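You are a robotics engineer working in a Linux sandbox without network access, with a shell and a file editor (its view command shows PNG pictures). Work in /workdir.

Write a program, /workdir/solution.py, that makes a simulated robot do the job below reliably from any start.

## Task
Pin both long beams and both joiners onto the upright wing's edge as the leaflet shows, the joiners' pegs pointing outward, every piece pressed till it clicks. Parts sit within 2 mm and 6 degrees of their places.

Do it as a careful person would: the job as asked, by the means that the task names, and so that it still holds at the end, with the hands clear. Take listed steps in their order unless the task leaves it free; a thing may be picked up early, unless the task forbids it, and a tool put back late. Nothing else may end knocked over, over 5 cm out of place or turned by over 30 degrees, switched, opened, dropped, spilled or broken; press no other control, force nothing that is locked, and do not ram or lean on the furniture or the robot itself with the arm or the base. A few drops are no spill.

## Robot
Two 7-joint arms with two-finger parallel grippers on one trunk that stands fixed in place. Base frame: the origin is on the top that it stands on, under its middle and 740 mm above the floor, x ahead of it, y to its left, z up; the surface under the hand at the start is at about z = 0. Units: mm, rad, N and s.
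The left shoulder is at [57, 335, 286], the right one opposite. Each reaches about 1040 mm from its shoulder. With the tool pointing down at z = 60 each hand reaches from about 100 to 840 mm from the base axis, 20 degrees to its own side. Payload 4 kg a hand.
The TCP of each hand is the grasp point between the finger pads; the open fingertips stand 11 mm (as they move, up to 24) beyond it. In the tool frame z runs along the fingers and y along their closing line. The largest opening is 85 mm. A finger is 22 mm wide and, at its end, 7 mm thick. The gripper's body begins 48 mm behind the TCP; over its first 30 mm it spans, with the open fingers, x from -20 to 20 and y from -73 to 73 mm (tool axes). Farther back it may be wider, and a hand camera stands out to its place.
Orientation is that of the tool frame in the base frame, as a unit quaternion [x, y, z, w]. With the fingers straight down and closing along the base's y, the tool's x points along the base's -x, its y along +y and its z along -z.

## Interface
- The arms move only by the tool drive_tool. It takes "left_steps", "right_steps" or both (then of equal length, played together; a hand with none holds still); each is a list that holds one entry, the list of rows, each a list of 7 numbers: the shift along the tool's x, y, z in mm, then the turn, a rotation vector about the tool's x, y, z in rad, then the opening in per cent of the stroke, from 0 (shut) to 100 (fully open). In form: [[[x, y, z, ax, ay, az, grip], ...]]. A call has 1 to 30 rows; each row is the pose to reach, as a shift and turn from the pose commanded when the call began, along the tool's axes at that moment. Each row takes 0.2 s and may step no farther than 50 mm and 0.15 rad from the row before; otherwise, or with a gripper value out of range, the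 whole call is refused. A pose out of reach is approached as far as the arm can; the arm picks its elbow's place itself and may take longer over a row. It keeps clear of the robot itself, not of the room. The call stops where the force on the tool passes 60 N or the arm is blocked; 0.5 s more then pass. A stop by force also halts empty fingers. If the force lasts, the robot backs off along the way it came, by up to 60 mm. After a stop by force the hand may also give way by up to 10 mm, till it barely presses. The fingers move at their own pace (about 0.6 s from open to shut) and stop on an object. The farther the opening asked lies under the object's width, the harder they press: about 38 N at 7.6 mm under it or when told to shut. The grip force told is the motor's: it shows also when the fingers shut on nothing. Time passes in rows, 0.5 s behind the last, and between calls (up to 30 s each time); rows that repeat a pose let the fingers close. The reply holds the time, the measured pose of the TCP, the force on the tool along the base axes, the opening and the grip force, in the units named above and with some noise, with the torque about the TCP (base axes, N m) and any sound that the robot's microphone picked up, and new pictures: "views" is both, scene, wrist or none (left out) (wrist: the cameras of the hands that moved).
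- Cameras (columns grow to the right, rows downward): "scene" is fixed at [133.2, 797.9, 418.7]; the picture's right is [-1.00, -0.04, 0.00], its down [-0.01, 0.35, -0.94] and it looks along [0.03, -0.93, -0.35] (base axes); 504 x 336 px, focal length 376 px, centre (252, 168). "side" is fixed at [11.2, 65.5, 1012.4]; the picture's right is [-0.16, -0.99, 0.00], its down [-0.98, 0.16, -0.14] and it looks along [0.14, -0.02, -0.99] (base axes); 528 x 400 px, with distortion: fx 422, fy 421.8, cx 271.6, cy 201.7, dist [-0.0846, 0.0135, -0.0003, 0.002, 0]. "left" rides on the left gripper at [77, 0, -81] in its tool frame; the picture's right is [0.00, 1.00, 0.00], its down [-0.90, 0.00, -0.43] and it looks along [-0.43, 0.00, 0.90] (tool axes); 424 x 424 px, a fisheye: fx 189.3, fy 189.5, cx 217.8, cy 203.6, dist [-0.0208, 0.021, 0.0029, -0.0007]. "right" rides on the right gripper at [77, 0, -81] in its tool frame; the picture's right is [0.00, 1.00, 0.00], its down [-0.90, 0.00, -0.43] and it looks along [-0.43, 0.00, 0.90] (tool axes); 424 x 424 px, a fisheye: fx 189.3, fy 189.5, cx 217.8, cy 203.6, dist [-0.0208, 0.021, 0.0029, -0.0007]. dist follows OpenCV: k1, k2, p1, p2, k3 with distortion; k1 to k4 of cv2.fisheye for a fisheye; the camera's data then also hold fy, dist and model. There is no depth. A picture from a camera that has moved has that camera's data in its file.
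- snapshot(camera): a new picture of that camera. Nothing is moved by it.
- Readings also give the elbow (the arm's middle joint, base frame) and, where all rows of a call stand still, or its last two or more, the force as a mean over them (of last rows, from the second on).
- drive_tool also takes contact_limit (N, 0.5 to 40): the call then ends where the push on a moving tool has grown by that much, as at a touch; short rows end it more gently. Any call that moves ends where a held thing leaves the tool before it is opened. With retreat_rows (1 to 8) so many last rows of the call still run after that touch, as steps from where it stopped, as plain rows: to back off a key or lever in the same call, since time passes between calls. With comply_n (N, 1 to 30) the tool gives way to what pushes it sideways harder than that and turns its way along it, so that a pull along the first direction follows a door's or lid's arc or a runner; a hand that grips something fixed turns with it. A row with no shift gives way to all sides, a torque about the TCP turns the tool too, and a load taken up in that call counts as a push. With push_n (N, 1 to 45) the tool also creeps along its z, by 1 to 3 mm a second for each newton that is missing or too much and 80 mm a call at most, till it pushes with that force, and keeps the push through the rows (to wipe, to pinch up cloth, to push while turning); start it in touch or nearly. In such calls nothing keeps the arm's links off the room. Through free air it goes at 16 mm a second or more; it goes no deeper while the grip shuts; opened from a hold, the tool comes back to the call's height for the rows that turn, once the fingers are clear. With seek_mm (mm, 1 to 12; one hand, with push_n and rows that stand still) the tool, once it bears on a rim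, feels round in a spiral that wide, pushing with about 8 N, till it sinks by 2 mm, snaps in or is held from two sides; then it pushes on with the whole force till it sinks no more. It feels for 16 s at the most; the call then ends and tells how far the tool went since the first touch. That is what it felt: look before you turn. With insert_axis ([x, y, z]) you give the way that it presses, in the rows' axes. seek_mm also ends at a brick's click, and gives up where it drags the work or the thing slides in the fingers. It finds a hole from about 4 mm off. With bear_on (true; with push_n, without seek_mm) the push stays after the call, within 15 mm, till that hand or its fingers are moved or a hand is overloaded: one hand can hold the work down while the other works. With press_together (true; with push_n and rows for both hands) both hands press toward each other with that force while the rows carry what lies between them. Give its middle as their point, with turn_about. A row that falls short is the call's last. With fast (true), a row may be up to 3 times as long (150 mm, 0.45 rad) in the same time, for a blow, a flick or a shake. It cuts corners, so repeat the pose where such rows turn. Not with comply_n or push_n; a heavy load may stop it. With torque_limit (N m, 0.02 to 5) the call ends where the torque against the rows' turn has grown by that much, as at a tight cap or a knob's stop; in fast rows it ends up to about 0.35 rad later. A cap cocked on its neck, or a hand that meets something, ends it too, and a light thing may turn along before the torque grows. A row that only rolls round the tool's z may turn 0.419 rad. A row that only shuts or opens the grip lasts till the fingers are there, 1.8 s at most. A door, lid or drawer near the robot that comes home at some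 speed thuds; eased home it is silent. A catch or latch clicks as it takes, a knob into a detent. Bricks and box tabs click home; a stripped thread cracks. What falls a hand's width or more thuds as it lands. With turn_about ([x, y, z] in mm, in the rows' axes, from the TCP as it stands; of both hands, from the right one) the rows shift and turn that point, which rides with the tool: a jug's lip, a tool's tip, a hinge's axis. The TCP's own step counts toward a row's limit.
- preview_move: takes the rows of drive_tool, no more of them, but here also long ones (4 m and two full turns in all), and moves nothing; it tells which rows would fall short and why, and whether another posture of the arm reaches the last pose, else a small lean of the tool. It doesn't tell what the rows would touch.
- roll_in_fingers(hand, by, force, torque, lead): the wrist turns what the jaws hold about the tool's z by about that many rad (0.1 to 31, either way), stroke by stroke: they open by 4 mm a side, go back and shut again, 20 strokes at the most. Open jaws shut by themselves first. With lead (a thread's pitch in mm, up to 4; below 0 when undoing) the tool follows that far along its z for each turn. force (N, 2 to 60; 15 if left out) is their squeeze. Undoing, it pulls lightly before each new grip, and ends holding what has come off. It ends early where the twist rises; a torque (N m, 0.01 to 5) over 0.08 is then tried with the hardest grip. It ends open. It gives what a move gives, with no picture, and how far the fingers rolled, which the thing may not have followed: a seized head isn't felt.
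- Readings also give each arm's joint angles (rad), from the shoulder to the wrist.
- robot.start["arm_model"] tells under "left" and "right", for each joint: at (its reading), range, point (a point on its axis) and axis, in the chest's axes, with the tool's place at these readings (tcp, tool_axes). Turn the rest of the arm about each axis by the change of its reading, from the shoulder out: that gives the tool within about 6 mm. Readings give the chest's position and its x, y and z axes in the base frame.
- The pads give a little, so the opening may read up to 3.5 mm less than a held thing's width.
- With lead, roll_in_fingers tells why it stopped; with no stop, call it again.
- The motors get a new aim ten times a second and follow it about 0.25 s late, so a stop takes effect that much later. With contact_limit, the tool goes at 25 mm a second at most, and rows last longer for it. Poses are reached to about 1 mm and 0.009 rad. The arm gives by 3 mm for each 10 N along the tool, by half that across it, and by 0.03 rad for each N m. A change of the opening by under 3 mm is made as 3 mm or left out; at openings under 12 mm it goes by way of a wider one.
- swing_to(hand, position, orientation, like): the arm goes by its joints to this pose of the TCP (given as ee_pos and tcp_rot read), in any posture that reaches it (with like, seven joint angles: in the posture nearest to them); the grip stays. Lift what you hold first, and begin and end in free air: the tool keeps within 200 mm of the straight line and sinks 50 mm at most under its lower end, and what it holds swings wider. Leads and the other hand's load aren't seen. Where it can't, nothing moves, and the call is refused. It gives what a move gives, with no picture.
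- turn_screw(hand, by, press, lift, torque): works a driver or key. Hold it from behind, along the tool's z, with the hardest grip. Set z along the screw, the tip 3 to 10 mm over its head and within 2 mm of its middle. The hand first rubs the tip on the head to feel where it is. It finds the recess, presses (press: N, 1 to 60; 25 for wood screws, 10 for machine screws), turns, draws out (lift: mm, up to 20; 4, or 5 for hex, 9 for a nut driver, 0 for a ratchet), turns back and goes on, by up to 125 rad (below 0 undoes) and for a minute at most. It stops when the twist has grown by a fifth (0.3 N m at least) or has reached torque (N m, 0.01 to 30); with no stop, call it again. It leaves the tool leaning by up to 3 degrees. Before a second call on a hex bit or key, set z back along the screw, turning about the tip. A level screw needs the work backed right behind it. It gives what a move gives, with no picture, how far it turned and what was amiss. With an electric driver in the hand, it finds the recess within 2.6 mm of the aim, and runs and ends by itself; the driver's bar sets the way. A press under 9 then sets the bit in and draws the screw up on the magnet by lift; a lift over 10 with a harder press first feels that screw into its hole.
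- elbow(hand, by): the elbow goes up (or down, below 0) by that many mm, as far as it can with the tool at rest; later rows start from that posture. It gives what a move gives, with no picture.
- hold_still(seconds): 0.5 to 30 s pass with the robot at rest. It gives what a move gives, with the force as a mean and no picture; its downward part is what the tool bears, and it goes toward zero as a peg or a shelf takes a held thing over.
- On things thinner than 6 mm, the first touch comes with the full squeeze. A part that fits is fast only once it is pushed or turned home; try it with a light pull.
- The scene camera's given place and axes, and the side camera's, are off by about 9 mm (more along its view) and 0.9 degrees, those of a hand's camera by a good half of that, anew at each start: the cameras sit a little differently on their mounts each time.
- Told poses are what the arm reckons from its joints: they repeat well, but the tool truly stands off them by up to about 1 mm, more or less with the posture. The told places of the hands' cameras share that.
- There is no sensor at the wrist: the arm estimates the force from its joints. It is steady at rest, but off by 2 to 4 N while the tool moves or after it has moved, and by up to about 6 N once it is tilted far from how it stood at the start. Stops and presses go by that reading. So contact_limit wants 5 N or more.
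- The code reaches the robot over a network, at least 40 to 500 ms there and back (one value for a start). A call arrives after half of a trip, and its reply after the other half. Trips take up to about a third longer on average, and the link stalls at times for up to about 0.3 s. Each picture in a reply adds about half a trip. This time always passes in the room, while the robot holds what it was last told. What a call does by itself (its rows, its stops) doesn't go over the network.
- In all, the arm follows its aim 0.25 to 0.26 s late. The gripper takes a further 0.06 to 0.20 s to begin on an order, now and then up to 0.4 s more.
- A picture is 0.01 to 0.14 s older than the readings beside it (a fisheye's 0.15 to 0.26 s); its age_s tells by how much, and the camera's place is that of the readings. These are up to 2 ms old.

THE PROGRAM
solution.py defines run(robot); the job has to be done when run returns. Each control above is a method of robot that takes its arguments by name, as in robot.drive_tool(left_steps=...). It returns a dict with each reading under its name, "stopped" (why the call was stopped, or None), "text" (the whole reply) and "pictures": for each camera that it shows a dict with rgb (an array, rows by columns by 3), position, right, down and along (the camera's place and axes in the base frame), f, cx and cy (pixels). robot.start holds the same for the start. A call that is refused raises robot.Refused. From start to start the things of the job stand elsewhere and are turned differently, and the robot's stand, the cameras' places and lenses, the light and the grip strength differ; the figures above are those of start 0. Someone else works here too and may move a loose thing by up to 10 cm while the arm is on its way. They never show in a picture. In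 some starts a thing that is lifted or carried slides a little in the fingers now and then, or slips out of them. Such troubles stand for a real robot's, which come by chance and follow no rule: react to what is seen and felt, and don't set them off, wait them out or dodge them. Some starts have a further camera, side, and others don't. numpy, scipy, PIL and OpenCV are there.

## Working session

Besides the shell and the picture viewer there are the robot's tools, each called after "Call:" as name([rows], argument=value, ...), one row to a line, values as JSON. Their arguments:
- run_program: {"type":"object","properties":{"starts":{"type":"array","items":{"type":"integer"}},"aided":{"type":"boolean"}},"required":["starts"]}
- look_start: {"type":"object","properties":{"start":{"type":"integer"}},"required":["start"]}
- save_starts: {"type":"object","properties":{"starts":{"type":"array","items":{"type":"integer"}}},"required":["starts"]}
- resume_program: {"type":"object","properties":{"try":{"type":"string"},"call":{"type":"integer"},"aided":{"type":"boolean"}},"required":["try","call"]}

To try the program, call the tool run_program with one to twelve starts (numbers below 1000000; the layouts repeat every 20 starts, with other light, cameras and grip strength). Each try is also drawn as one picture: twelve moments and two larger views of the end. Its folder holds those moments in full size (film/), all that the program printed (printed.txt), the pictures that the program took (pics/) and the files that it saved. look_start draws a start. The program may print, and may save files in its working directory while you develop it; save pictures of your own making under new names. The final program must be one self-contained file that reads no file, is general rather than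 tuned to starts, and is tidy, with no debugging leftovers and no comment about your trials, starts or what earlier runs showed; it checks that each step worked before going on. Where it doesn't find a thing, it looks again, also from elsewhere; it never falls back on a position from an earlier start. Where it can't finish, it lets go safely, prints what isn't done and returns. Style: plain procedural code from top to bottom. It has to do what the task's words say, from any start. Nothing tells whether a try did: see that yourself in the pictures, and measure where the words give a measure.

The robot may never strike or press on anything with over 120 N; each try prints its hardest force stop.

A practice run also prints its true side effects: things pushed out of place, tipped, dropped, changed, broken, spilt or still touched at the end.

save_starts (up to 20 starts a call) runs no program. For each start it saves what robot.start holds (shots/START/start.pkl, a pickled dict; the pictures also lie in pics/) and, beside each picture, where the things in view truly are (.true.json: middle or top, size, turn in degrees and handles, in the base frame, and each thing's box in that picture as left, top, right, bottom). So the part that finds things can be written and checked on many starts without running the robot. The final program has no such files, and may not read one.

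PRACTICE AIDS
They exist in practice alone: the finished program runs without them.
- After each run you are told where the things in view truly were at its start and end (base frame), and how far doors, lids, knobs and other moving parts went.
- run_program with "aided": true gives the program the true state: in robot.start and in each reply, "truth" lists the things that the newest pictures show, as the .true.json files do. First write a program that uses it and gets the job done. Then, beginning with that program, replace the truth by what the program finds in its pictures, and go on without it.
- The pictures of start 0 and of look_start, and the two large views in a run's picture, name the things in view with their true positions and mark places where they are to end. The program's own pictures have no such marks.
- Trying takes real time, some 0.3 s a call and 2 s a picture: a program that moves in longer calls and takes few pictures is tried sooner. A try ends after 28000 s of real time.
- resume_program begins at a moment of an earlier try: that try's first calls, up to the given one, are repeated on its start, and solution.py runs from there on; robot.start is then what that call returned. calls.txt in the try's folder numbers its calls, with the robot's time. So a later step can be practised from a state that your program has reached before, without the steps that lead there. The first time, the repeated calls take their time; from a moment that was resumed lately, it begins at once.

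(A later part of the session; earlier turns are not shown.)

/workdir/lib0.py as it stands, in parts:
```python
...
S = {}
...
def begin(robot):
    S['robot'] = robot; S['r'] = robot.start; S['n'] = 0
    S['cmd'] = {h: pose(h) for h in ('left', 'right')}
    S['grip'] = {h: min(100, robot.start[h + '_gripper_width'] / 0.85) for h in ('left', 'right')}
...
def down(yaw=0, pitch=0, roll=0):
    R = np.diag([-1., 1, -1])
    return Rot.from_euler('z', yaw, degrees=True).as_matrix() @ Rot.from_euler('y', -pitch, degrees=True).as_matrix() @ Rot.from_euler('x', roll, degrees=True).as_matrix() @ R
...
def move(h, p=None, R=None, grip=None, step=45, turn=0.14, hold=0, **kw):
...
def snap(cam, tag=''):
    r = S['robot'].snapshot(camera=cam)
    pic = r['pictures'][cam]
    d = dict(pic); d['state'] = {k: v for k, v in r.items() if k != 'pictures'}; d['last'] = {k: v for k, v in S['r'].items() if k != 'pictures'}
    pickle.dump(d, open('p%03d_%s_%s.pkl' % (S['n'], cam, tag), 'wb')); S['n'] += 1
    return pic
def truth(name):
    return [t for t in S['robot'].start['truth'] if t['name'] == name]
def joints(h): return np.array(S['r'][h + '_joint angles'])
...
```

View /workdir/tmp/a.png

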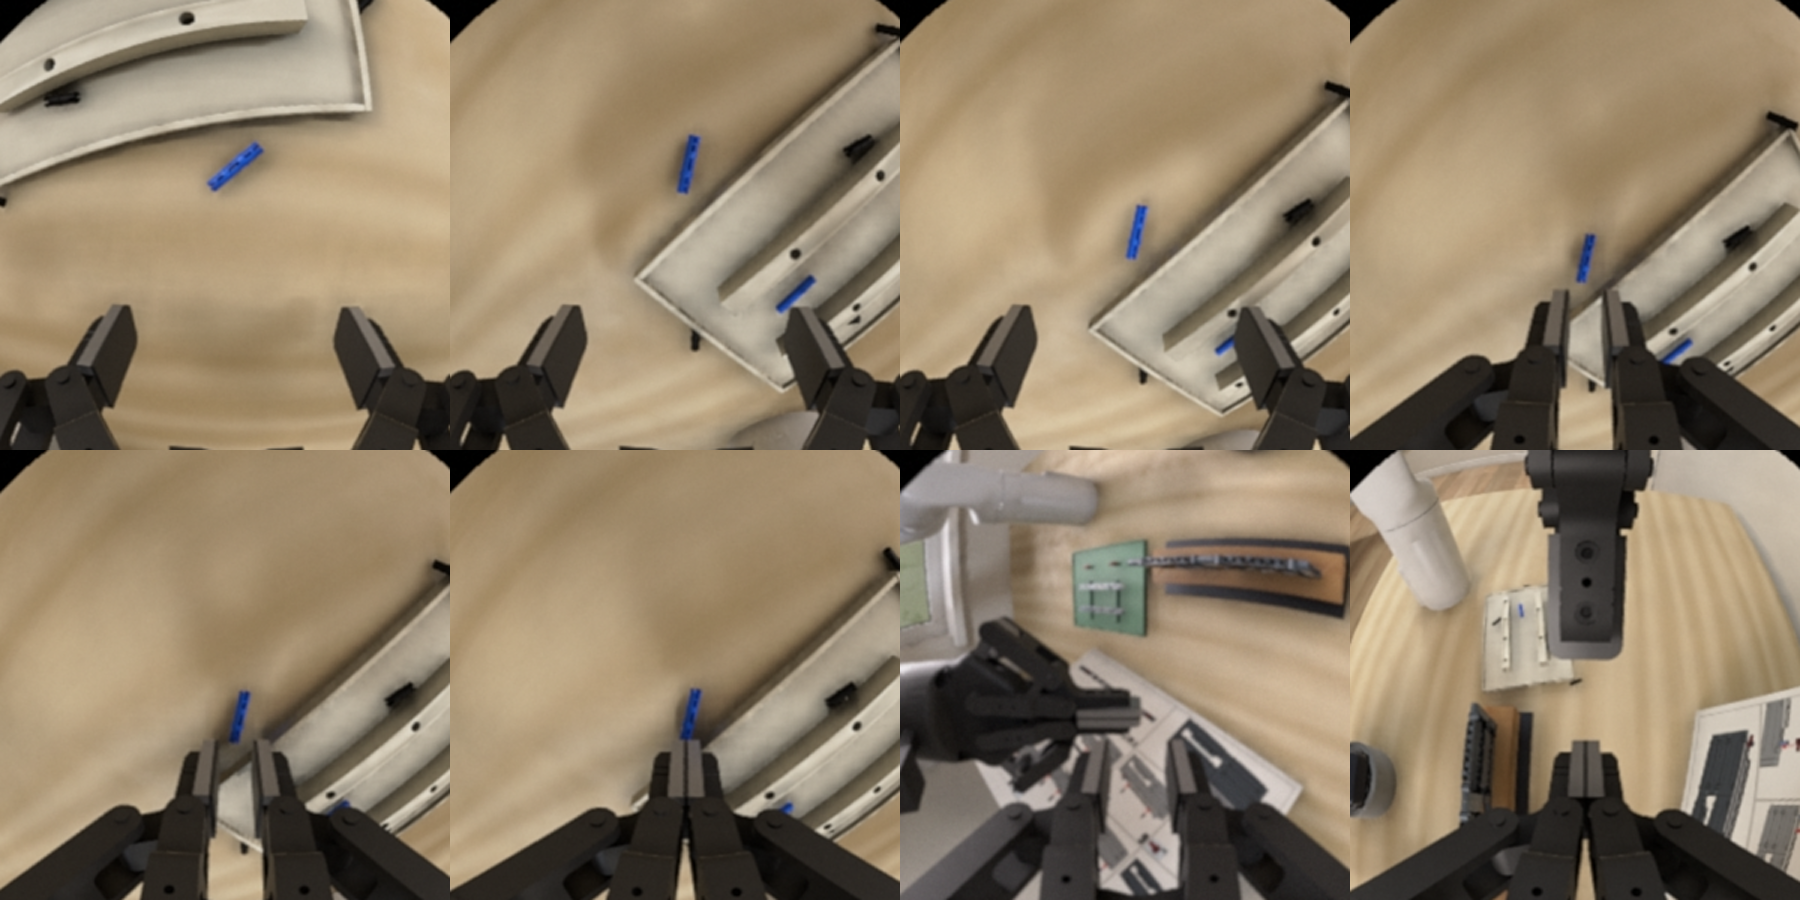

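View /workdir/tmp/b.png

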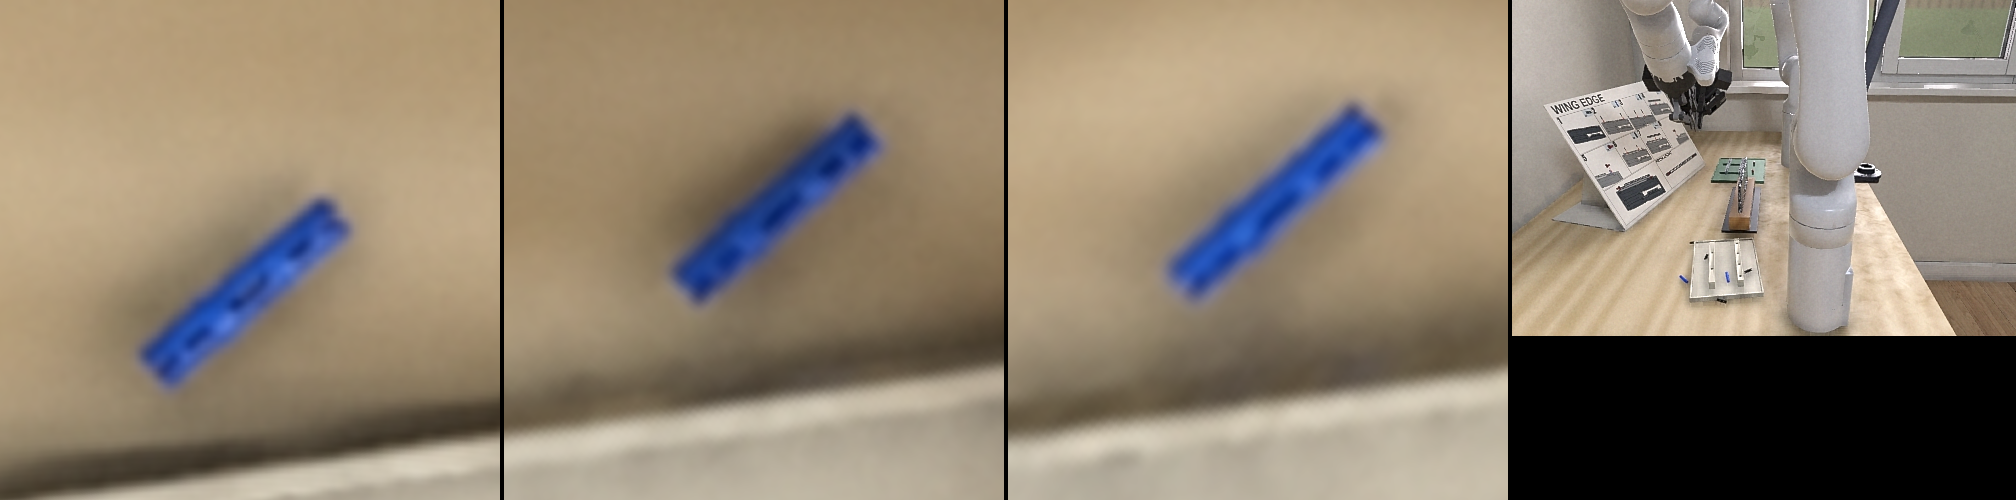

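```bash
cd /workdir; cat > ex4.py <<'EOF'
def turn_to(h,p,yaw0,yaw1):
    n=int(np.ceil(abs(yaw1-yaw0)/90))
    p0=S['cmd'][h][0]
    for k in range(1,n+1):
        move(h,p0+(np.array(p)-p0)*k/n,down(yaw0+(yaw1-yaw0)*k/n),hold=1 if k==n else 0)
    if n==0: move(h,p,down(yaw1),hold=1)
def run(robot):
    begin(robot)
    W=np.array(truth('upright wing')[0]['centre']); P=W+[20,240,0]; B=W+[30,-250,0]
    W[2]=P[2]=B[2]=0
    for h,o,sg in (('right','left',1),('left','right',-1)):
        p=S['cmd'][o][0]; move(o,[p[0],p[1],max(p[2],340)]); move(o,[300,sg*500,380])
        p=S['cmd'][h][0]; move(h,[p[0],p[1],max(p[2],320)]); move(h,W+[50,0,320])
        move(h,W+[50,0,200],hold=1); snap(h,'wing')
        q7=joints(h)[6]
        # direction of turn that has room
        s=1 if h=='left' else -1
        s=s if q7>0 else -s
        y=0
        for yaw,d in ((0,(60,35,130)),(0,(45,-35,130)),(0,(15,0,135)),(90,(0,40,135)),(180,(-15,-30,135)),(180,(-40,30,130))):
            d=np.array(d,float)
            if yaw==90: d[1]*=s
            turn_to(h,W+d,y,yaw*s); y=yaw*s; snap(h,'wing')
        turn_to(h,W+[30,0,200],y,0)
        if h=='right':
            for d in ((60,-20,150),(20,-50,70),(80,-50,70),(80,30,70),(20,30,70),(-30,30,70),(-30,-50,70)):
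                move(h,P+d,hold=1); snap(h,'pins')
            move(h,P+[0,0,200])
        else:
            for d in ((60,20,150),(20,30,70),(-20,30,60),(-20,-30,70)):
                move(h,B+d,hold=1); snap(h,'beams')
            move(h,B+[0,0,200])
        move(h,W+[50,0,320])
EOF
cat kin.py lib0.py ex4.py > solution.py
```

```text
(no output)
```

Call:
run_program(starts=[0,1], aided=true)

```text
start 0: the program ran to its end; ended at 81 s after 66 calls; force stops 0; side effects: none; picture: runs/006_start0/film.png
truly, at the start (base frame, mm): long pin middle [204.0, 258.0, 8.0], turned -167.0 degrees; long pin middle [282.0, 265.0, 3.0], turned 53.0 degrees; short pin middle [167.0, 239.0, 8.0], turned 142.0 degrees; short pin middle [208.0, 314.0, 3.0], turned -134.0 degrees; long beam middle [227.0, -260.0, 16.0], turned -90.0 degrees; long beam middle [267.0, -260.0, 16.0], turned -90.0 degrees; joiner middle [190.0, -226.0, 16.0], turned -90.0 degrees; joiner middle [190.0, -296.0, 16.0], turned -90.0 degrees; wing leaflet middle [485.0, -117.0, 133.0], turned -104.0 degrees; upright wing middle [200.0, -10.0, 58.0], turned -90.0 degrees; slotted holder middle [200.0, -10.0, 19.0], turned -90.0 degrees; pin tray middle [210.0, 221.0, 10.0], turned -81.0 degrees; beam tray middle [230.0, -260.0, 7.0], turned -90.0 degrees
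truly, at the end (base frame, mm): long pin middle [204.0, 258.0, 8.0], turned -167.0 degrees; long pin middle [282.0, 265.0, 3.0], turned 53.0 degrees; short pin middle [208.0, 314.0, 3.0], turned -134.0 degrees; long beam middle [227.0, -260.0, 16.0], turned -90.0 degrees; long beam middle [267.0, -260.0, 16.0], turned -90.0 degrees; joiner middle [190.0, -226.0, 16.0], turned -90.0 degrees; joiner middle [190.0, -296.0, 16.0], turned -90.0 degrees; upright wing middle [200.0, -10.0, 58.0], turned -90.0 degrees; slotted holder middle [200.0, -10.0, 19.0], turned -90.0 degrees; wing leaflet middle [485.0, -117.0, 133.0], turned -104.0 degrees; pin tray middle [210.0, 221.0, 10.0], turned -81.0 degrees; beam tray middle [230.0, -260.0, 7.0], turned -90.0 degrees
 -0.3, -0.5] T [0.11, -0.04, -0.04] w 85.1 0.0 stop None None
move left t=50.4 pos [250.3, -9.7, 320.6] err [0.3 0.3 0.6] [-0.     0.002 -0.002] F [0.3, 1.4, 0.1] T [-0.06, -0.01, 0.01] w 85.1 0.0 stop None None
move left t=52.6 pos [249.9, -10.1, 200.4] err [-0.1 -0.1  0.4] [ 0.     0.    -0.002] F [0.7, 1.2, 0.4] T [-0.01, 0.05, -0.04] w 85.1 0.1 stop None None
move left t=54.0 pos [259.8, 24.7, 129.6] err [-0.2 -0.3 -0.4] [0.    0.002 0.   ] F [1.1, 0.4, 0.2] T [0.01, 0.01, 0.0] w 85.1 0.1 stop None None
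move left t=55.4 pos [244.7, -45.2, 129.5] err [-0.3 -0.2 -0.5] [0.002 0.    0.   ] F [0.7, -0.3, -1.1] T [0.08, -0.02, 0.05] w 85.1 0.0 stop None None
move left t=56.8 pos [214.5, -10.2, 135.2] err [-0.5 -0.2  0.2] [0. 0. 0.] F [2.5, 0.4, -0.3] T [0.12, 0.33, -0.01] w 85.1 0.1 stop None None
move left t=60.2 pos [200.1, 29.1, 135.3] err [ 0.1 -0.9  0.3] [ 0.001  0.001 -0.003] F [2.4, 0.0, -0.4] T [0.16, 0.22, -0.09] w 85.1 0.1 stop None None
move left t=63.5 pos [184.8, -40.4, 135.2] err [-0.2 -0.4  0.2] [ 0.006 -0.004  0.   ] F [1.6, 0.6, -0.7] T [-0.01, 0.16, -0.02] w 85.1 0.0 stop None None
move left t=64.9 pos [159.5, 20.3, 130.5] err [-0.5  0.3  0.5] [-0.004  0.     0.   ] F [1.2, 0.1, -0.6] T [0.09, 0.14, -0.09] w 85.1 0.1 stop None None
move left t=68.1 pos [194.6, 4.2, 164.9] err [-0.4 -0.8 -0.1] [ 0.003 -0.     0.   ] F [0.8, 1.3, -0.4] T [-0.11, 0.19, -0.04] w 85.1 0.0 stop None None
move left t=71.3 pos [229.8, -10.3, 200.1] err [-0.2 -0.3  0.1] [-0.002 -0.002 -0.004] F [2.2, 1.4, 0.1] T [-0.04, 0.34, -0.11] w 85.1 0.1 stop None None
move left t=73.3 pos [289.6, -240.5, 149.7] err [-0.4 -0.5 -0.3] [ 0.    -0.002 -0.002] F [0.6, 1.5, -0.5] T [-0.07, 0.1, 0.02] w 85.1 0.1 stop None None
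move left t=74.7 pos [249.2, -230.0, 69.9] err [-0.8  0.  -0.1] [-0.002 -0.004 -0.002] F [1.5, 1.2, -0.4] T [-0.1, 0.32, -0.05] w 85.1 0.2 stop None None
move left t=75.9 pos [209.0, -229.6, 60.1] err [-1.   0.4  0.1] [-0.002 -0.004 -0.002] F [0.7, -0.2, -0.6] T [0.09, 0.09, -0.01] w 85.1 0.1 stop None None
move left t=77.4 pos [209.2, -289.9, 70.5] err [-0.8  0.1  0.5] [-0.002 -0.002 -0.002] F [1.7, 0.5, 0.8] T [0.17, 0.24, -0.12] w 85.1 0.0 stop None None
move left t=78.8 pos [229.6, -259.7, 200.5] err [-0.4  0.3  0.5] [-0.004 -0.002 -0.002] F [0.3, 1.7, -1.1] T [-0.18, -0.05, -0.05] w 85.1 0.0 stop None None
move left t=80.8 pos [249.3, -9.8, 320.3] err [-0.7  0.2  0.3] [-0.006 -0.002 -0.002] F [2.4, -0.5, 1.1] T [0.25, 0.2, -0.18] w 85.1 0.0 stop None None

start 1: the program ran to its end; ended at 85 s after 66 calls; force stops 0; side effects: none; picture: runs/006_start1/film.png
truly, at the start (base frame, mm): long pin middle [210.0, 135.0, 3.0], turned -106.0 degrees; long pin middle [266.0, 277.0, 8.0], turned 49.0 degrees; short pin middle [141.0, 212.0, 3.0], turned -73.0 degrees; long beam middle [226.0, -271.0, 16.0], turned -97.0 degrees; long beam middle [266.0, -275.0, 16.0], turned -97.0 degrees; joiner middle [193.0, -233.0, 16.0], turned -96.0 degrees; joiner middle [186.0, -303.0, 16.0], turned -96.0 degrees; wing leaflet middle [490.0, 32.0, 133.0], turned -73.0 degrees; beam tray middle [229.0, -271.0, 7.0], turned -96.0 degrees; upright wing middle [200.0, -10.0, 58.0], turned -90.0 degrees; pin tray middle [220.0, 230.0, 10.0], turned -90.0 degrees; slotted holder middle [200.0, -10.0, 19.0], turned -90.0 degrees
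truly, at the end (base frame, mm): long pin middle [210.0, 135.0, 3.0], turned -106.0 degrees; long pin middle [266.0, 277.0, 8.0], turned 49.0 degrees; long beam middle [226.0, -271.0, 16.0], turned -97.0 degrees; long beam middle [266.0, -275.0, 16.0], turned -97.0 degrees; joiner middle [193.0, -233.0, 16.0], turned -96.0 degrees; joiner middle [186.0, -303.0, 16.0], turned -96.0 degrees; upright wing middle [200.0, -10.0, 58.0], turned -90.0 degrees; slotted holder middle [200.0, -10.0, 19.0], turned -90.0 degrees; wing leaflet middle [490.0, 32.0, 133.0], turned -73.0 degrees; pin tray middle [220.0, 230.0, 10.0], turned -90.0 degrees; beam tray middle [229.0, -271.0, 7.0], turned -96.0 degrees
0. ] [-0.    -0.002 -0.   ] F [0.6, -0.3, -0.5] T [0.16, 0.08, 0.1] w 85.3 0.1 stop None None
move left t=54.2 pos [249.2, -9.8, 319.4] err [-0.8  0.2 -0.6] [ 0.006 -0.002 -0.   ] F [1.5, 2.2, -0.5] T [-0.36, 0.14, 0.04] w 85.3 0.0 stop None None
move left t=55.8 pos [250.4, -9.7, 200.4] err [0.4 0.3 0.4] [0. 0. 0.] F [1.5, -1.7, 0.3] T [0.26, 0.07, 0.05] w 85.3 0.0 stop None None
move left t=57.2 pos [260.0, 25.3, 130.5] err [0.  0.3 0.5] [ 0.     0.002 -0.002] F [1.5, 1.3, 0.9] T [-0.28, 0.24, 0.05] w 85.3 0.0 stop None None
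move left t=58.6 pos [244.7, -44.9, 129.6] err [-0.3  0.1 -0.4] [ 0.002  0.    -0.002] F [0.8, 0.4, 0.4] T [-0.1, 0.06, 0.04] w 85.3 0.1 stop None None
move left t=60.1 pos [215.1, -9.9, 135.1] err [0.1 0.1 0.1] [0. 0. 0.] F [3.0, -1.3, -0.8] T [0.33, 0.15, 0.22] w 85.3 0.1 stop None None
move left t=63.5 pos [200.3, 30.1, 135.4] err [0.3 0.1 0.4] [-0.003  0.    -0.003] F [2.8, -0.1, -1.5] T [0.01, 0.4, 0.09] w 85.3 0.0 stop None None
move left t=66.9 pos [184.9, -39.7, 135.0] err [-0.1  0.3  0. ] [-0.004  0.002  0.002] F [1.1, 0.3, -0.3] T [0.03, 0.21, 0.07] w 85.3 0.0 stop None None
move left t=68.3 pos [159.8, 20.9, 129.7] err [-0.2  0.9 -0.3] [-0.002  0.     0.   ] F [-0.8, -3.2, -0.4] T [0.42, -0.2, 0.0] w 85.3 0.2 stop None None
move left t=71.6 pos [195.1, 5.0, 164.9] err [ 0.1  0.  -0.1] [ 0.003 -0.    -0.003] F [-0.1, -0.2, -2.3] T [-0.03, 0.03, 0.08] w 85.3 0.0 stop None None
move left t=74.8 pos [230.3, -10.4, 200.2] err [ 0.3 -0.4  0.2] [-0.004 -0.002 -0.004] F [-0.4, -1.5, 0.6] T [0.32, -0.21, 0.09] w 85.3 0.0 stop None None
move left t=76.9 pos [289.8, -240.5, 150.1] err [-0.2 -0.5  0.1] [-0.002 -0.002  0.   ] F [2.9, 1.7, -0.3] T [-0.38, 0.32, 0.16] w 85.3 0.0 stop None None
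move left t=78.3 pos [249.6, -229.8, 70.6] err [-0.4  0.2  0.6] [ 0.    -0.002  0.   ] F [1.4, -0.2, 0.8] T [-0.03, 0.12, 0.05] w 85.3 0.0 stop None None
move left t=79.5 pos [209.5, -230.2, 59.7] err [-0.5 -0.2 -0.3] [ 0.    -0.002  0.   ] F [1.4, 0.9, 0.1] T [0.02, 0.08, 0.07] w 85.3 0.1 stop None None
move left t=81.0 pos [210.0, -289.7, 70.1] err [0.  0.3 0.1] [ 0.    -0.002  0.   ] F [0.7, 1.2, -0.1] T [-0.24, 0.08, 0.21] w 85.3 0.0 stop None None
move left t=82.4 pos [230.7, -259.2, 200.0] err [0.7 0.8 0. ] [-0.002 -0.002  0.   ] F [1.2, -1.2, -1.1] T [0.19, 0.15, 0.05] w 85.3 0.1 stop None None
move left t=84.5 pos [250.1, -9.2, 320.3] err [0.1 0.8 0.3] [-0.002 -0.002  0.   ] F [2.4, -1.9, 0.4] T [0.38, 0.24, 0.13] w 85.3 0.0 stop None None
```

```bash
cd /workdir; python3 - <<'EOF'
s=open('lib0.py').read()
s=s.replace("S = {}\n","S = {}\n_print = print\ndef print(*a):\n    with open('log.txt', 'a') as f: _print(*a, file=f)\n",1)
open('lib0.py','w').write(s)
EOF
cat kin.py lib0.py ex4.py > solution.py
```

```text
(no output)
```

Call:
run_program(starts=[2,3,4,5,6,7,8,9,10], aided=true)

```text
start 2: the program ran to its end; ended at 97 s after 66 calls; force stops 0; side effects: none; picture: runs/007_start2/film.png
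truly, at the start (base frame, mm): long pin middle [234.0, 75.0, 3.0], turned -52.0 degrees; long pin middle [268.0, 208.0, 8.0], turned 30.0 degrees; short pin middle [184.0, 294.0, 3.0], turned 4.0 degrees; short pin middle [230.0, 216.0, 8.0], turned 25.0 degrees; short pin middle [254.0, 249.0, 8.0], turned 103.0 degrees; short pin middle [162.0, 88.0, 3.0], turned 138.0 degrees; long beam middle [227.0, -310.0, 16.0], turned -90.0 degrees; long beam middle [267.0, -310.0, 16.0], turned -90.0 degrees; joiner middle [190.0, -276.0, 16.0], turned -90.0 degrees; joiner middle [190.0, -346.0, 16.0], turned -90.0 degrees; wing leaflet middle [462.0, -38.0, 133.0], turned -83.0 degrees; upright wing middle [200.0, -60.0, 58.0], turned -90.0 degrees; pin tray middle [220.0, 180.0, 10.0], turned -90.0 degrees; slotted holder middle [200.0, -60.0, 19.0], turned -90.0 degrees; beam tray middle [230.0, -310.0, 7.0], turned -90.0 degrees
truly, at the end (base frame, mm): long pin middle [268.0, 208.0, 8.0], turned 30.0 degrees; short pin middle [184.0, 294.0, 3.0], turned 4.0 degrees; short pin middle [254.0, 249.0, 8.0], turned 103.0 degrees; long beam middle [227.0, -310.0, 16.0], turned -90.0 degrees; long beam middle [267.0, -310.0, 16.0], turned -90.0 degrees; joiner middle [190.0, -276.0, 16.0], turned -90.0 degrees; joiner middle [190.0, -346.0, 16.0], turned -90.0 degrees; upright wing middle [200.0, -60.0, 58.0], turned -90.0 degrees; slotted holder middle [200.0, -60.0, 19.0], turned -90.0 degrees; wing leaflet middle [462.0, -38.0, 133.0], turned -83.0 degrees; pin tray middle [220.0, 180.0, 10.0], turned -90.0 degrees; beam tray middle [230.0, -310.0, 7.0], turned -90.0 degrees

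start 3: the program ran to its end; ended at 87 s after 66 calls; force stops 0; side effects: none; picture: runs/007_start3/film.png
truly, at the start (base frame, mm): long pin middle [248.0, 108.0, 8.0], turned -67.0 degrees; long pin middle [223.0, 205.0, 8.0], turned -21.0 degrees; short pin middle [206.0, 228.0, 3.0], turned 143.0 degrees; short pin middle [273.0, 121.0, 8.0], turned -18.0 degrees; short pin middle [223.0, 108.0, 8.0], turned 68.0 degrees; short pin middle [317.0, 149.0, 8.0], turned -92.0 degrees; long beam middle [275.0, -307.0, 16.0], turned -93.0 degrees; long beam middle [315.0, -309.0, 16.0], turned -93.0 degrees; joiner middle [240.0, -271.0, 16.0], turned -93.0 degrees; joiner middle [237.0, -341.0, 16.0], turned -93.0 degrees; wing leaflet middle [534.0, 0.0, 133.0], turned -73.0 degrees; upright wing middle [250.0, -60.0, 58.0], turned -90.0 degrees; pin tray middle [270.0, 180.0, 10.0], turned -90.0 degrees; beam tray middle [279.0, -307.0, 7.0], turned -93.0 degrees; slotted holder middle [250.0, -60.0, 19.0], turned -90.0 degrees
truly, at the end (base frame, mm): long pin middle [223.0, 205.0, 8.0], turned -21.0 degrees; long beam middle [275.0, -307.0, 16.0], turned -93.0 degrees; long beam middle [315.0, -309.0, 16.0], turned -93.0 degrees; joiner middle [240.0, -271.0, 16.0], turned -93.0 degrees; joiner middle [237.0, -341.0, 16.0], turned -93.0 degrees; upright wing middle [250.0, -60.0, 58.0], turned -90.0 degrees; slotted holder middle [250.0, -60.0, 19.0], turned -90.0 degrees; wing leaflet middle [534.0, 0.0, 133.0], turned -73.0 degrees; pin tray middle [270.0, 180.0, 10.0], turned -90.0 degrees; beam tray middle [279.0, -307.0, 7.0], turned -93.0 degrees

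start 4: the program ran to its end; ended at 76 s after 66 calls; force stops 0; side effects: none; picture: runs/007_start4/film.png
truly, at the start (base frame, mm): long pin middle [310.0, 265.0, 8.0], turned 7.0 degrees; long pin middle [225.0, 359.0, 8.0], turned -50.0 degrees; long beam middle [276.0, -160.0, 16.0], turned -90.0 degrees; long beam middle [316.0, -160.0, 16.0], turned -90.0 degrees; joiner middle [240.0, -126.0, 16.0], turned -90.0 degrees; joiner middle [240.0, -196.0, 16.0], turned -90.0 degrees; wing leaflet middle [561.0, 43.0, 133.0], turned -79.0 degrees; upright wing middle [250.0, 90.0, 58.0], turned -90.0 degrees; slotted holder middle [250.0, 90.0, 19.0], turned -90.0 degrees; beam tray middle [280.0, -160.0, 7.0], turned -90.0 degrees; pin tray middle [262.0, 326.0, 10.0], turned -93.0 degrees
truly, at the end (base frame, mm): long pin middle [310.0, 265.0, 8.0], turned 7.0 degrees; long pin middle [225.0, 359.0, 8.0], turned -50.0 degrees; short pin middle [266.0, 341.0, 8.0], turned 10.0 degrees; short pin middle [240.0, 255.0, 8.0], turned 170.0 degrees; short pin middle [305.0, 328.0, 8.0], turned 30.0 degrees; short pin middle [331.0, 322.0, 3.0], turned 113.0 degrees; long beam middle [276.0, -160.0, 16.0], turned -90.0 degrees; long beam middle [316.0, -160.0, 16.0], turned -90.0 degrees; joiner middle [240.0, -126.0, 16.0], turned -90.0 degrees; joiner middle [240.0, -196.0, 16.0], turned -90.0 degrees; upright wing middle [250.0, 90.0, 58.0], turned -90.0 degrees; slotted holder middle [250.0, 90.0, 19.0], turned -90.0 degrees; wing leaflet middle [561.0, 43.0, 133.0], turned -79.0 degrees; pin tray middle [262.0, 326.0, 10.0], turned -93.0 degrees; beam tray middle [280.0, -160.0, 7.0], turned -90.0 degrees

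start 5: the program ran to its end; ended at 103 s after 66 calls; force stops 0; side effects: none; picture: runs/007_start5/film.png
truly, at the start (base frame, mm): long pin middle [149.0, 219.0, 3.0], turned 166.0 degrees; long pin middle [265.0, 202.0, 8.0], turned 3.0 degrees; short pin middle [178.0, 243.0, 8.0], turned -176.0 degrees; short pin middle [298.0, 187.0, 3.0], turned -112.0 degrees; short pin middle [149.0, 141.0, 3.0], turned 180.0 degrees; short pin middle [152.0, 270.0, 3.0], turned 69.0 degrees; long beam middle [224.0, -339.0, 16.0], turned -100.0 degrees; long beam middle [264.0, -346.0, 16.0], turned -100.0 degrees; joiner middle [194.0, -300.0, 16.0], turned -99.0 degrees; joiner middle [182.0, -369.0, 16.0], turned -99.0 degrees; wing leaflet middle [527.0, -59.0, 133.0], turned -88.0 degrees; pin tray middle [221.0, 193.0, 10.0], turned -91.0 degrees; upright wing middle [200.0, -60.0, 58.0], turned -90.0 degrees; beam tray middle [228.0, -340.0, 7.0], turned -99.0 degrees; slotted holder middle [200.0, -60.0, 19.0], turned -90.0 degrees
truly, at the end (base frame, mm): long pin middle [149.0, 219.0, 3.0], turned 166.0 degrees; long pin middle [265.0, 202.0, 8.0], turned 3.0 degrees; short pin middle [152.0, 270.0, 3.0], turned 69.0 degrees; long beam middle [224.0, -339.0, 16.0], turned -100.0 degrees; long beam middle [264.0, -346.0, 16.0], turned -100.0 degrees; joiner middle [194.0, -300.0, 16.0], turned -99.0 degrees; joiner middle [182.0, -369.0, 16.0], turned -99.0 degrees; upright wing middle [200.0, -60.0, 58.0], turned -90.0 degrees; slotted holder middle [200.0, -60.0, 19.0], turned -90.0 degrees; wing leaflet middle [527.0, -59.0, 133.0], turned -88.0 degrees; pin tray middle [221.0, 193.0, 10.0], turned -91.0 degrees;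 beam tray middle [228.0, -340.0, 7.0], turned -99.0 degrees

start 6: the program ran to its end; ended at 76 s after 66 calls; force stops 0; side effects: none; picture: runs/007_start6/film.png
truly, at the start (base frame, mm): long pin middle [364.0, 314.0, 3.0], turned 156.0 degrees; long pin middle [222.0, 184.0, 3.0], turned -79.0 degrees; long beam middle [277.0, -210.0, 16.0], turned -90.0 degrees; long beam middle [317.0, -210.0, 16.0], turned -90.0 degrees; joiner middle [240.0, -176.0, 16.0], turned -90.0 degrees; joiner middle [240.0, -246.0, 16.0], turned -90.0 degrees; wing leaflet middle [547.0, -11.0, 133.0], turned -86.0 degrees; pin tray middle [270.0, 280.0, 10.0], turned -90.0 degrees; upright wing middle [250.0, 40.0, 58.0], turned -90.0 degrees; slotted holder middle [250.0, 40.0, 19.0], turned -90.0 degrees; beam tray middle [280.0, -210.0, 7.0], turned -90.0 degrees
truly, at the end (base frame, mm): long pin middle [364.0, 314.0, 3.0], turned 156.0 degrees; long pin middle [222.0, 184.0, 3.0], turned -79.0 degrees; long beam middle [277.0, -210.0, 16.0], turned -90.0 degrees; long beam middle [317.0, -210.0, 16.0], turned -90.0 degrees; joiner middle [240.0, -176.0, 16.0], turned -90.0 degrees; joiner middle [240.0, -246.0, 16.0], turned -90.0 degrees; upright wing middle [250.0, 40.0, 58.0], turned -90.0 degrees; slotted holder middle [250.0, 40.0, 19.0], turned -90.0 degrees; wing leaflet middle [547.0, -11.0, 133.0], turned -86.0 degrees; pin tray middle [270.0, 280.0, 10.0], turned -90.0 degrees; beam tray middle [280.0, -210.0, 7.0], turned -90.0 degrees

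start 7: the program ran to its end; ended at 76 s after 66 calls; force stops 0; side effects: none; picture: runs/007_start7/film.png
truly, at the start (base frame, mm): long pin middle [265.0, 322.0, 8.0], turned -25.0 degrees; long pin middle [260.0, 276.0, 8.0], turned 108.0 degrees; short pin middle [152.0, 361.0, 3.0], turned -68.0 degrees; long beam middle [227.0, -210.0, 16.0], turned -90.0 degrees; long beam middle [267.0, -210.0, 16.0], turned -90.0 degrees; joiner middle [190.0, -176.0, 16.0], turned -90.0 degrees; joiner middle [190.0, -246.0, 16.0], turned -90.0 degrees; wing leaflet middle [516.0, 39.0, 133.0], turned -85.0 degrees; upright wing middle [200.0, 40.0, 58.0], turned -90.0 degrees; slotted holder middle [200.0, 40.0, 19.0], turned -90.0 degrees
truly, at the end (base frame, mm): long pin middle [265.0, 322.0, 8.0], turned -25.0 degrees; long pin middle [260.0, 276.0, 8.0], turned 108.0 degrees; short pin middle [290.0, 362.0, 3.0], turned -150.0 degrees; short pin middle [230.0, 319.0, 8.0], turned 20.0 degrees; short pin middle [212.0, 277.0, 8.0], turned -122.0 degrees; short pin middle [152.0, 361.0, 3.0], turned -68.0 degrees; long beam middle [227.0, -210.0, 16.0], turned -90.0 degrees; long beam middle [267.0, -210.0, 16.0], turned -90.0 degrees; joiner middle [190.0, -176.0, 16.0], turned -90.0 degrees; joiner middle [190.0, -246.0, 16.0], turned -90.0 degrees; upright wing middle [200.0, 40.0, 58.0], turned -90.0 degrees; slotted holder middle [200.0, 40.0, 19.0], turned -90.0 degrees; wing leaflet middle [516.0, 39.0, 133.0], turned -85.0 degrees; pin tray middle [219.0, 273.0, 10.0], turned -91.0 degrees; beam tray middle [230.0, -210.0, 7.0], turned -90.0 degrees

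start 8: the program ran to its end; ended at 93 s after 66 calls; force stops 0; side effects: none; picture: runs/007_start8/film.png
truly, at the start (base frame, mm): long pin middle [273.0, 269.0, 8.0], turned 106.0 degrees; long pin middle [318.0, 343.0, 10.0], turned -125.0 degrees; short pin middle [177.0, 153.0, 3.0], turned -153.0 degrees; long beam middle [277.0, -210.0, 16.0], turned -90.0 degrees; long beam middle [317.0, -210.0, 16.0], turned -90.0 degrees; joiner middle [240.0, -176.0, 16.0], turned -90.0 degrees; joiner middle [240.0, -246.0, 16.0], turned -90.0 degrees; wing leaflet middle [509.0, 165.0, 133.0], turned -88.0 degrees; upright wing middle [250.0, 40.0, 58.0], turned -90.0 degrees; pin tray middle [275.0, 283.0, 10.0], turned -82.0 degrees; slotted holder middle [250.0, 40.0, 19.0], turned -90.0 degrees; beam tray middle [280.0, -210.0, 7.0], turned -90.0 degrees
truly, at the end (base frame, mm): long pin middle [273.0, 269.0, 8.0], turned 106.0 degrees; long pin middle [318.0, 343.0, 10.0], turned -125.0 degrees; long beam middle [277.0, -210.0, 16.0], turned -90.0 degrees; long beam middle [317.0, -210.0, 16.0], turned -90.0 degrees; joiner middle [240.0, -176.0, 16.0], turned -90.0 degrees; joiner middle [240.0, -246.0, 16.0], turned -90.0 degrees; upright wing middle [250.0, 40.0, 58.0], turned -90.0 degrees; slotted holder middle [250.0, 40.0, 19.0], turned -90.0 degrees; wing leaflet middle [509.0, 165.0, 133.0], turned -88.0 degrees; pin tray middle [275.0, 283.0, 10.0], turned -82.0 degrees; beam tray middle [280.0, -210.0, 7.0], turned -90.0 degrees

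start 9: the program ran to its end; ended at 95 s after 66 calls; force stops 0; side effects: none; picture: runs/007_start9/film.png
truly, at the start (base frame, mm): long pin middle [289.0, 287.0, 3.0], turned 52.0 degrees; long pin middle [203.0, 274.0, 3.0], turned 146.0 degrees; short pin middle [222.0, 219.0, 8.0], turned -110.0 degrees; short pin middle [245.0, 89.0, 3.0], turned 133.0 degrees; short pin middle [273.0, 241.0, 8.0], turned 138.0 degrees; long beam middle [277.0, -310.0, 16.0], turned -90.0 degrees; long beam middle [317.0, -310.0, 16.0], turned -90.0 degrees; joiner middle [240.0, -276.0, 16.0], turned -90.0 degrees; wing leaflet middle [515.0, -104.0, 133.0], turned -101.0 degrees; upright wing middle [250.0, -60.0, 58.0], turned -90.0 degrees; slotted holder middle [250.0, -60.0, 19.0], turned -90.0 degrees; pin tray middle [270.0, 180.0, 10.0], turned -90.0 degrees; beam tray middle [280.0, -310.0, 7.0], turned -90.0 degrees
truly, at the end (base frame, mm): long pin middle [289.0, 287.0, 3.0], turned 52.0 degrees; long pin middle [203.0, 274.0, 3.0], turned 146.0 degrees; short pin middle [273.0, 241.0, 8.0], turned 138.0 degrees; long beam middle [277.0, -310.0, 16.0], turned -90.0 degrees; long beam middle [317.0, -310.0, 16.0], turned -90.0 degrees; joiner middle [240.0, -276.0, 16.0], turned -90.0 degrees; joiner middle [240.0, -346.0, 16.0], turned -90.0 degrees; upright wing middle [250.0, -60.0, 58.0], turned -90.0 degrees; slotted holder middle [250.0, -60.0, 19.0], turned -90.0 degrees; wing leaflet middle [515.0, -104.0, 133.0], turned -101.0 degrees; pin tray middle [270.0, 180.0, 10.0], turned -90.0 degrees; beam tray middle [280.0, -310.0, 7.0], turned -90.0 degrees

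start 10: the program ran to its end; ended at 73 s after 66 calls; force stops 0; side effects: none; picture: runs/007_start10/film.png
truly, at the start (base frame, mm): long pin middle [181.0, 281.0, 8.0], turned 180.0 degrees; long pin middle [148.0, 309.0, 3.0], turned 169.0 degrees; long beam middle [226.0, -210.0, 16.0], turned -90.0 degrees; long beam middle [266.0, -210.0, 16.0], turned -90.0 degrees; joiner middle [190.0, -176.0, 16.0], turned -90.0 degrees; joiner middle [190.0, -246.0, 16.0], turned -90.0 degrees; wing leaflet middle [487.0, 94.0, 133.0], turned -73.0 degrees; upright wing middle [200.0, 40.0, 58.0], turned -90.0 degrees; slotted holder middle [200.0, 40.0, 19.0], turned -90.0 degrees; pin tray middle [223.0, 270.0, 10.0], turned -92.0 degrees; beam tray middle [230.0, -210.0, 7.0], turned -90.0 degrees
truly, at the end (base frame, mm): long pin middle [181.0, 281.0, 8.0], turned 180.0 degrees; long pin middle [148.0, 309.0, 3.0], turned 169.0 degrees; short pin middle [221.0, 220.0, 8.0], turned 63.0 degrees; short pin middle [220.0, 283.0, 8.0], turned -99.0 degrees; long beam middle [226.0, -210.0, 16.0], turned -90.0 degrees; long beam middle [266.0, -210.0, 16.0], turned -90.0 degrees; joiner middle [190.0, -176.0, 16.0], turned -90.0 degrees; joiner middle [190.0, -246.0, 16.0], turned -90.0 degrees; upright wing middle [200.0, 40.0, 58.0], turned -90.0 degrees; slotted holder middle [200.0, 40.0, 19.0], turned -90.0 degrees; wing leaflet middle [487.0, 94.0, 133.0], turned -73.0 degrees; pin tray middle [223.0, 270.0, 10.0], turned -92.0 degrees; beam tray middle [230.0, -210.0, 7.0], turned -90.0 degrees
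```

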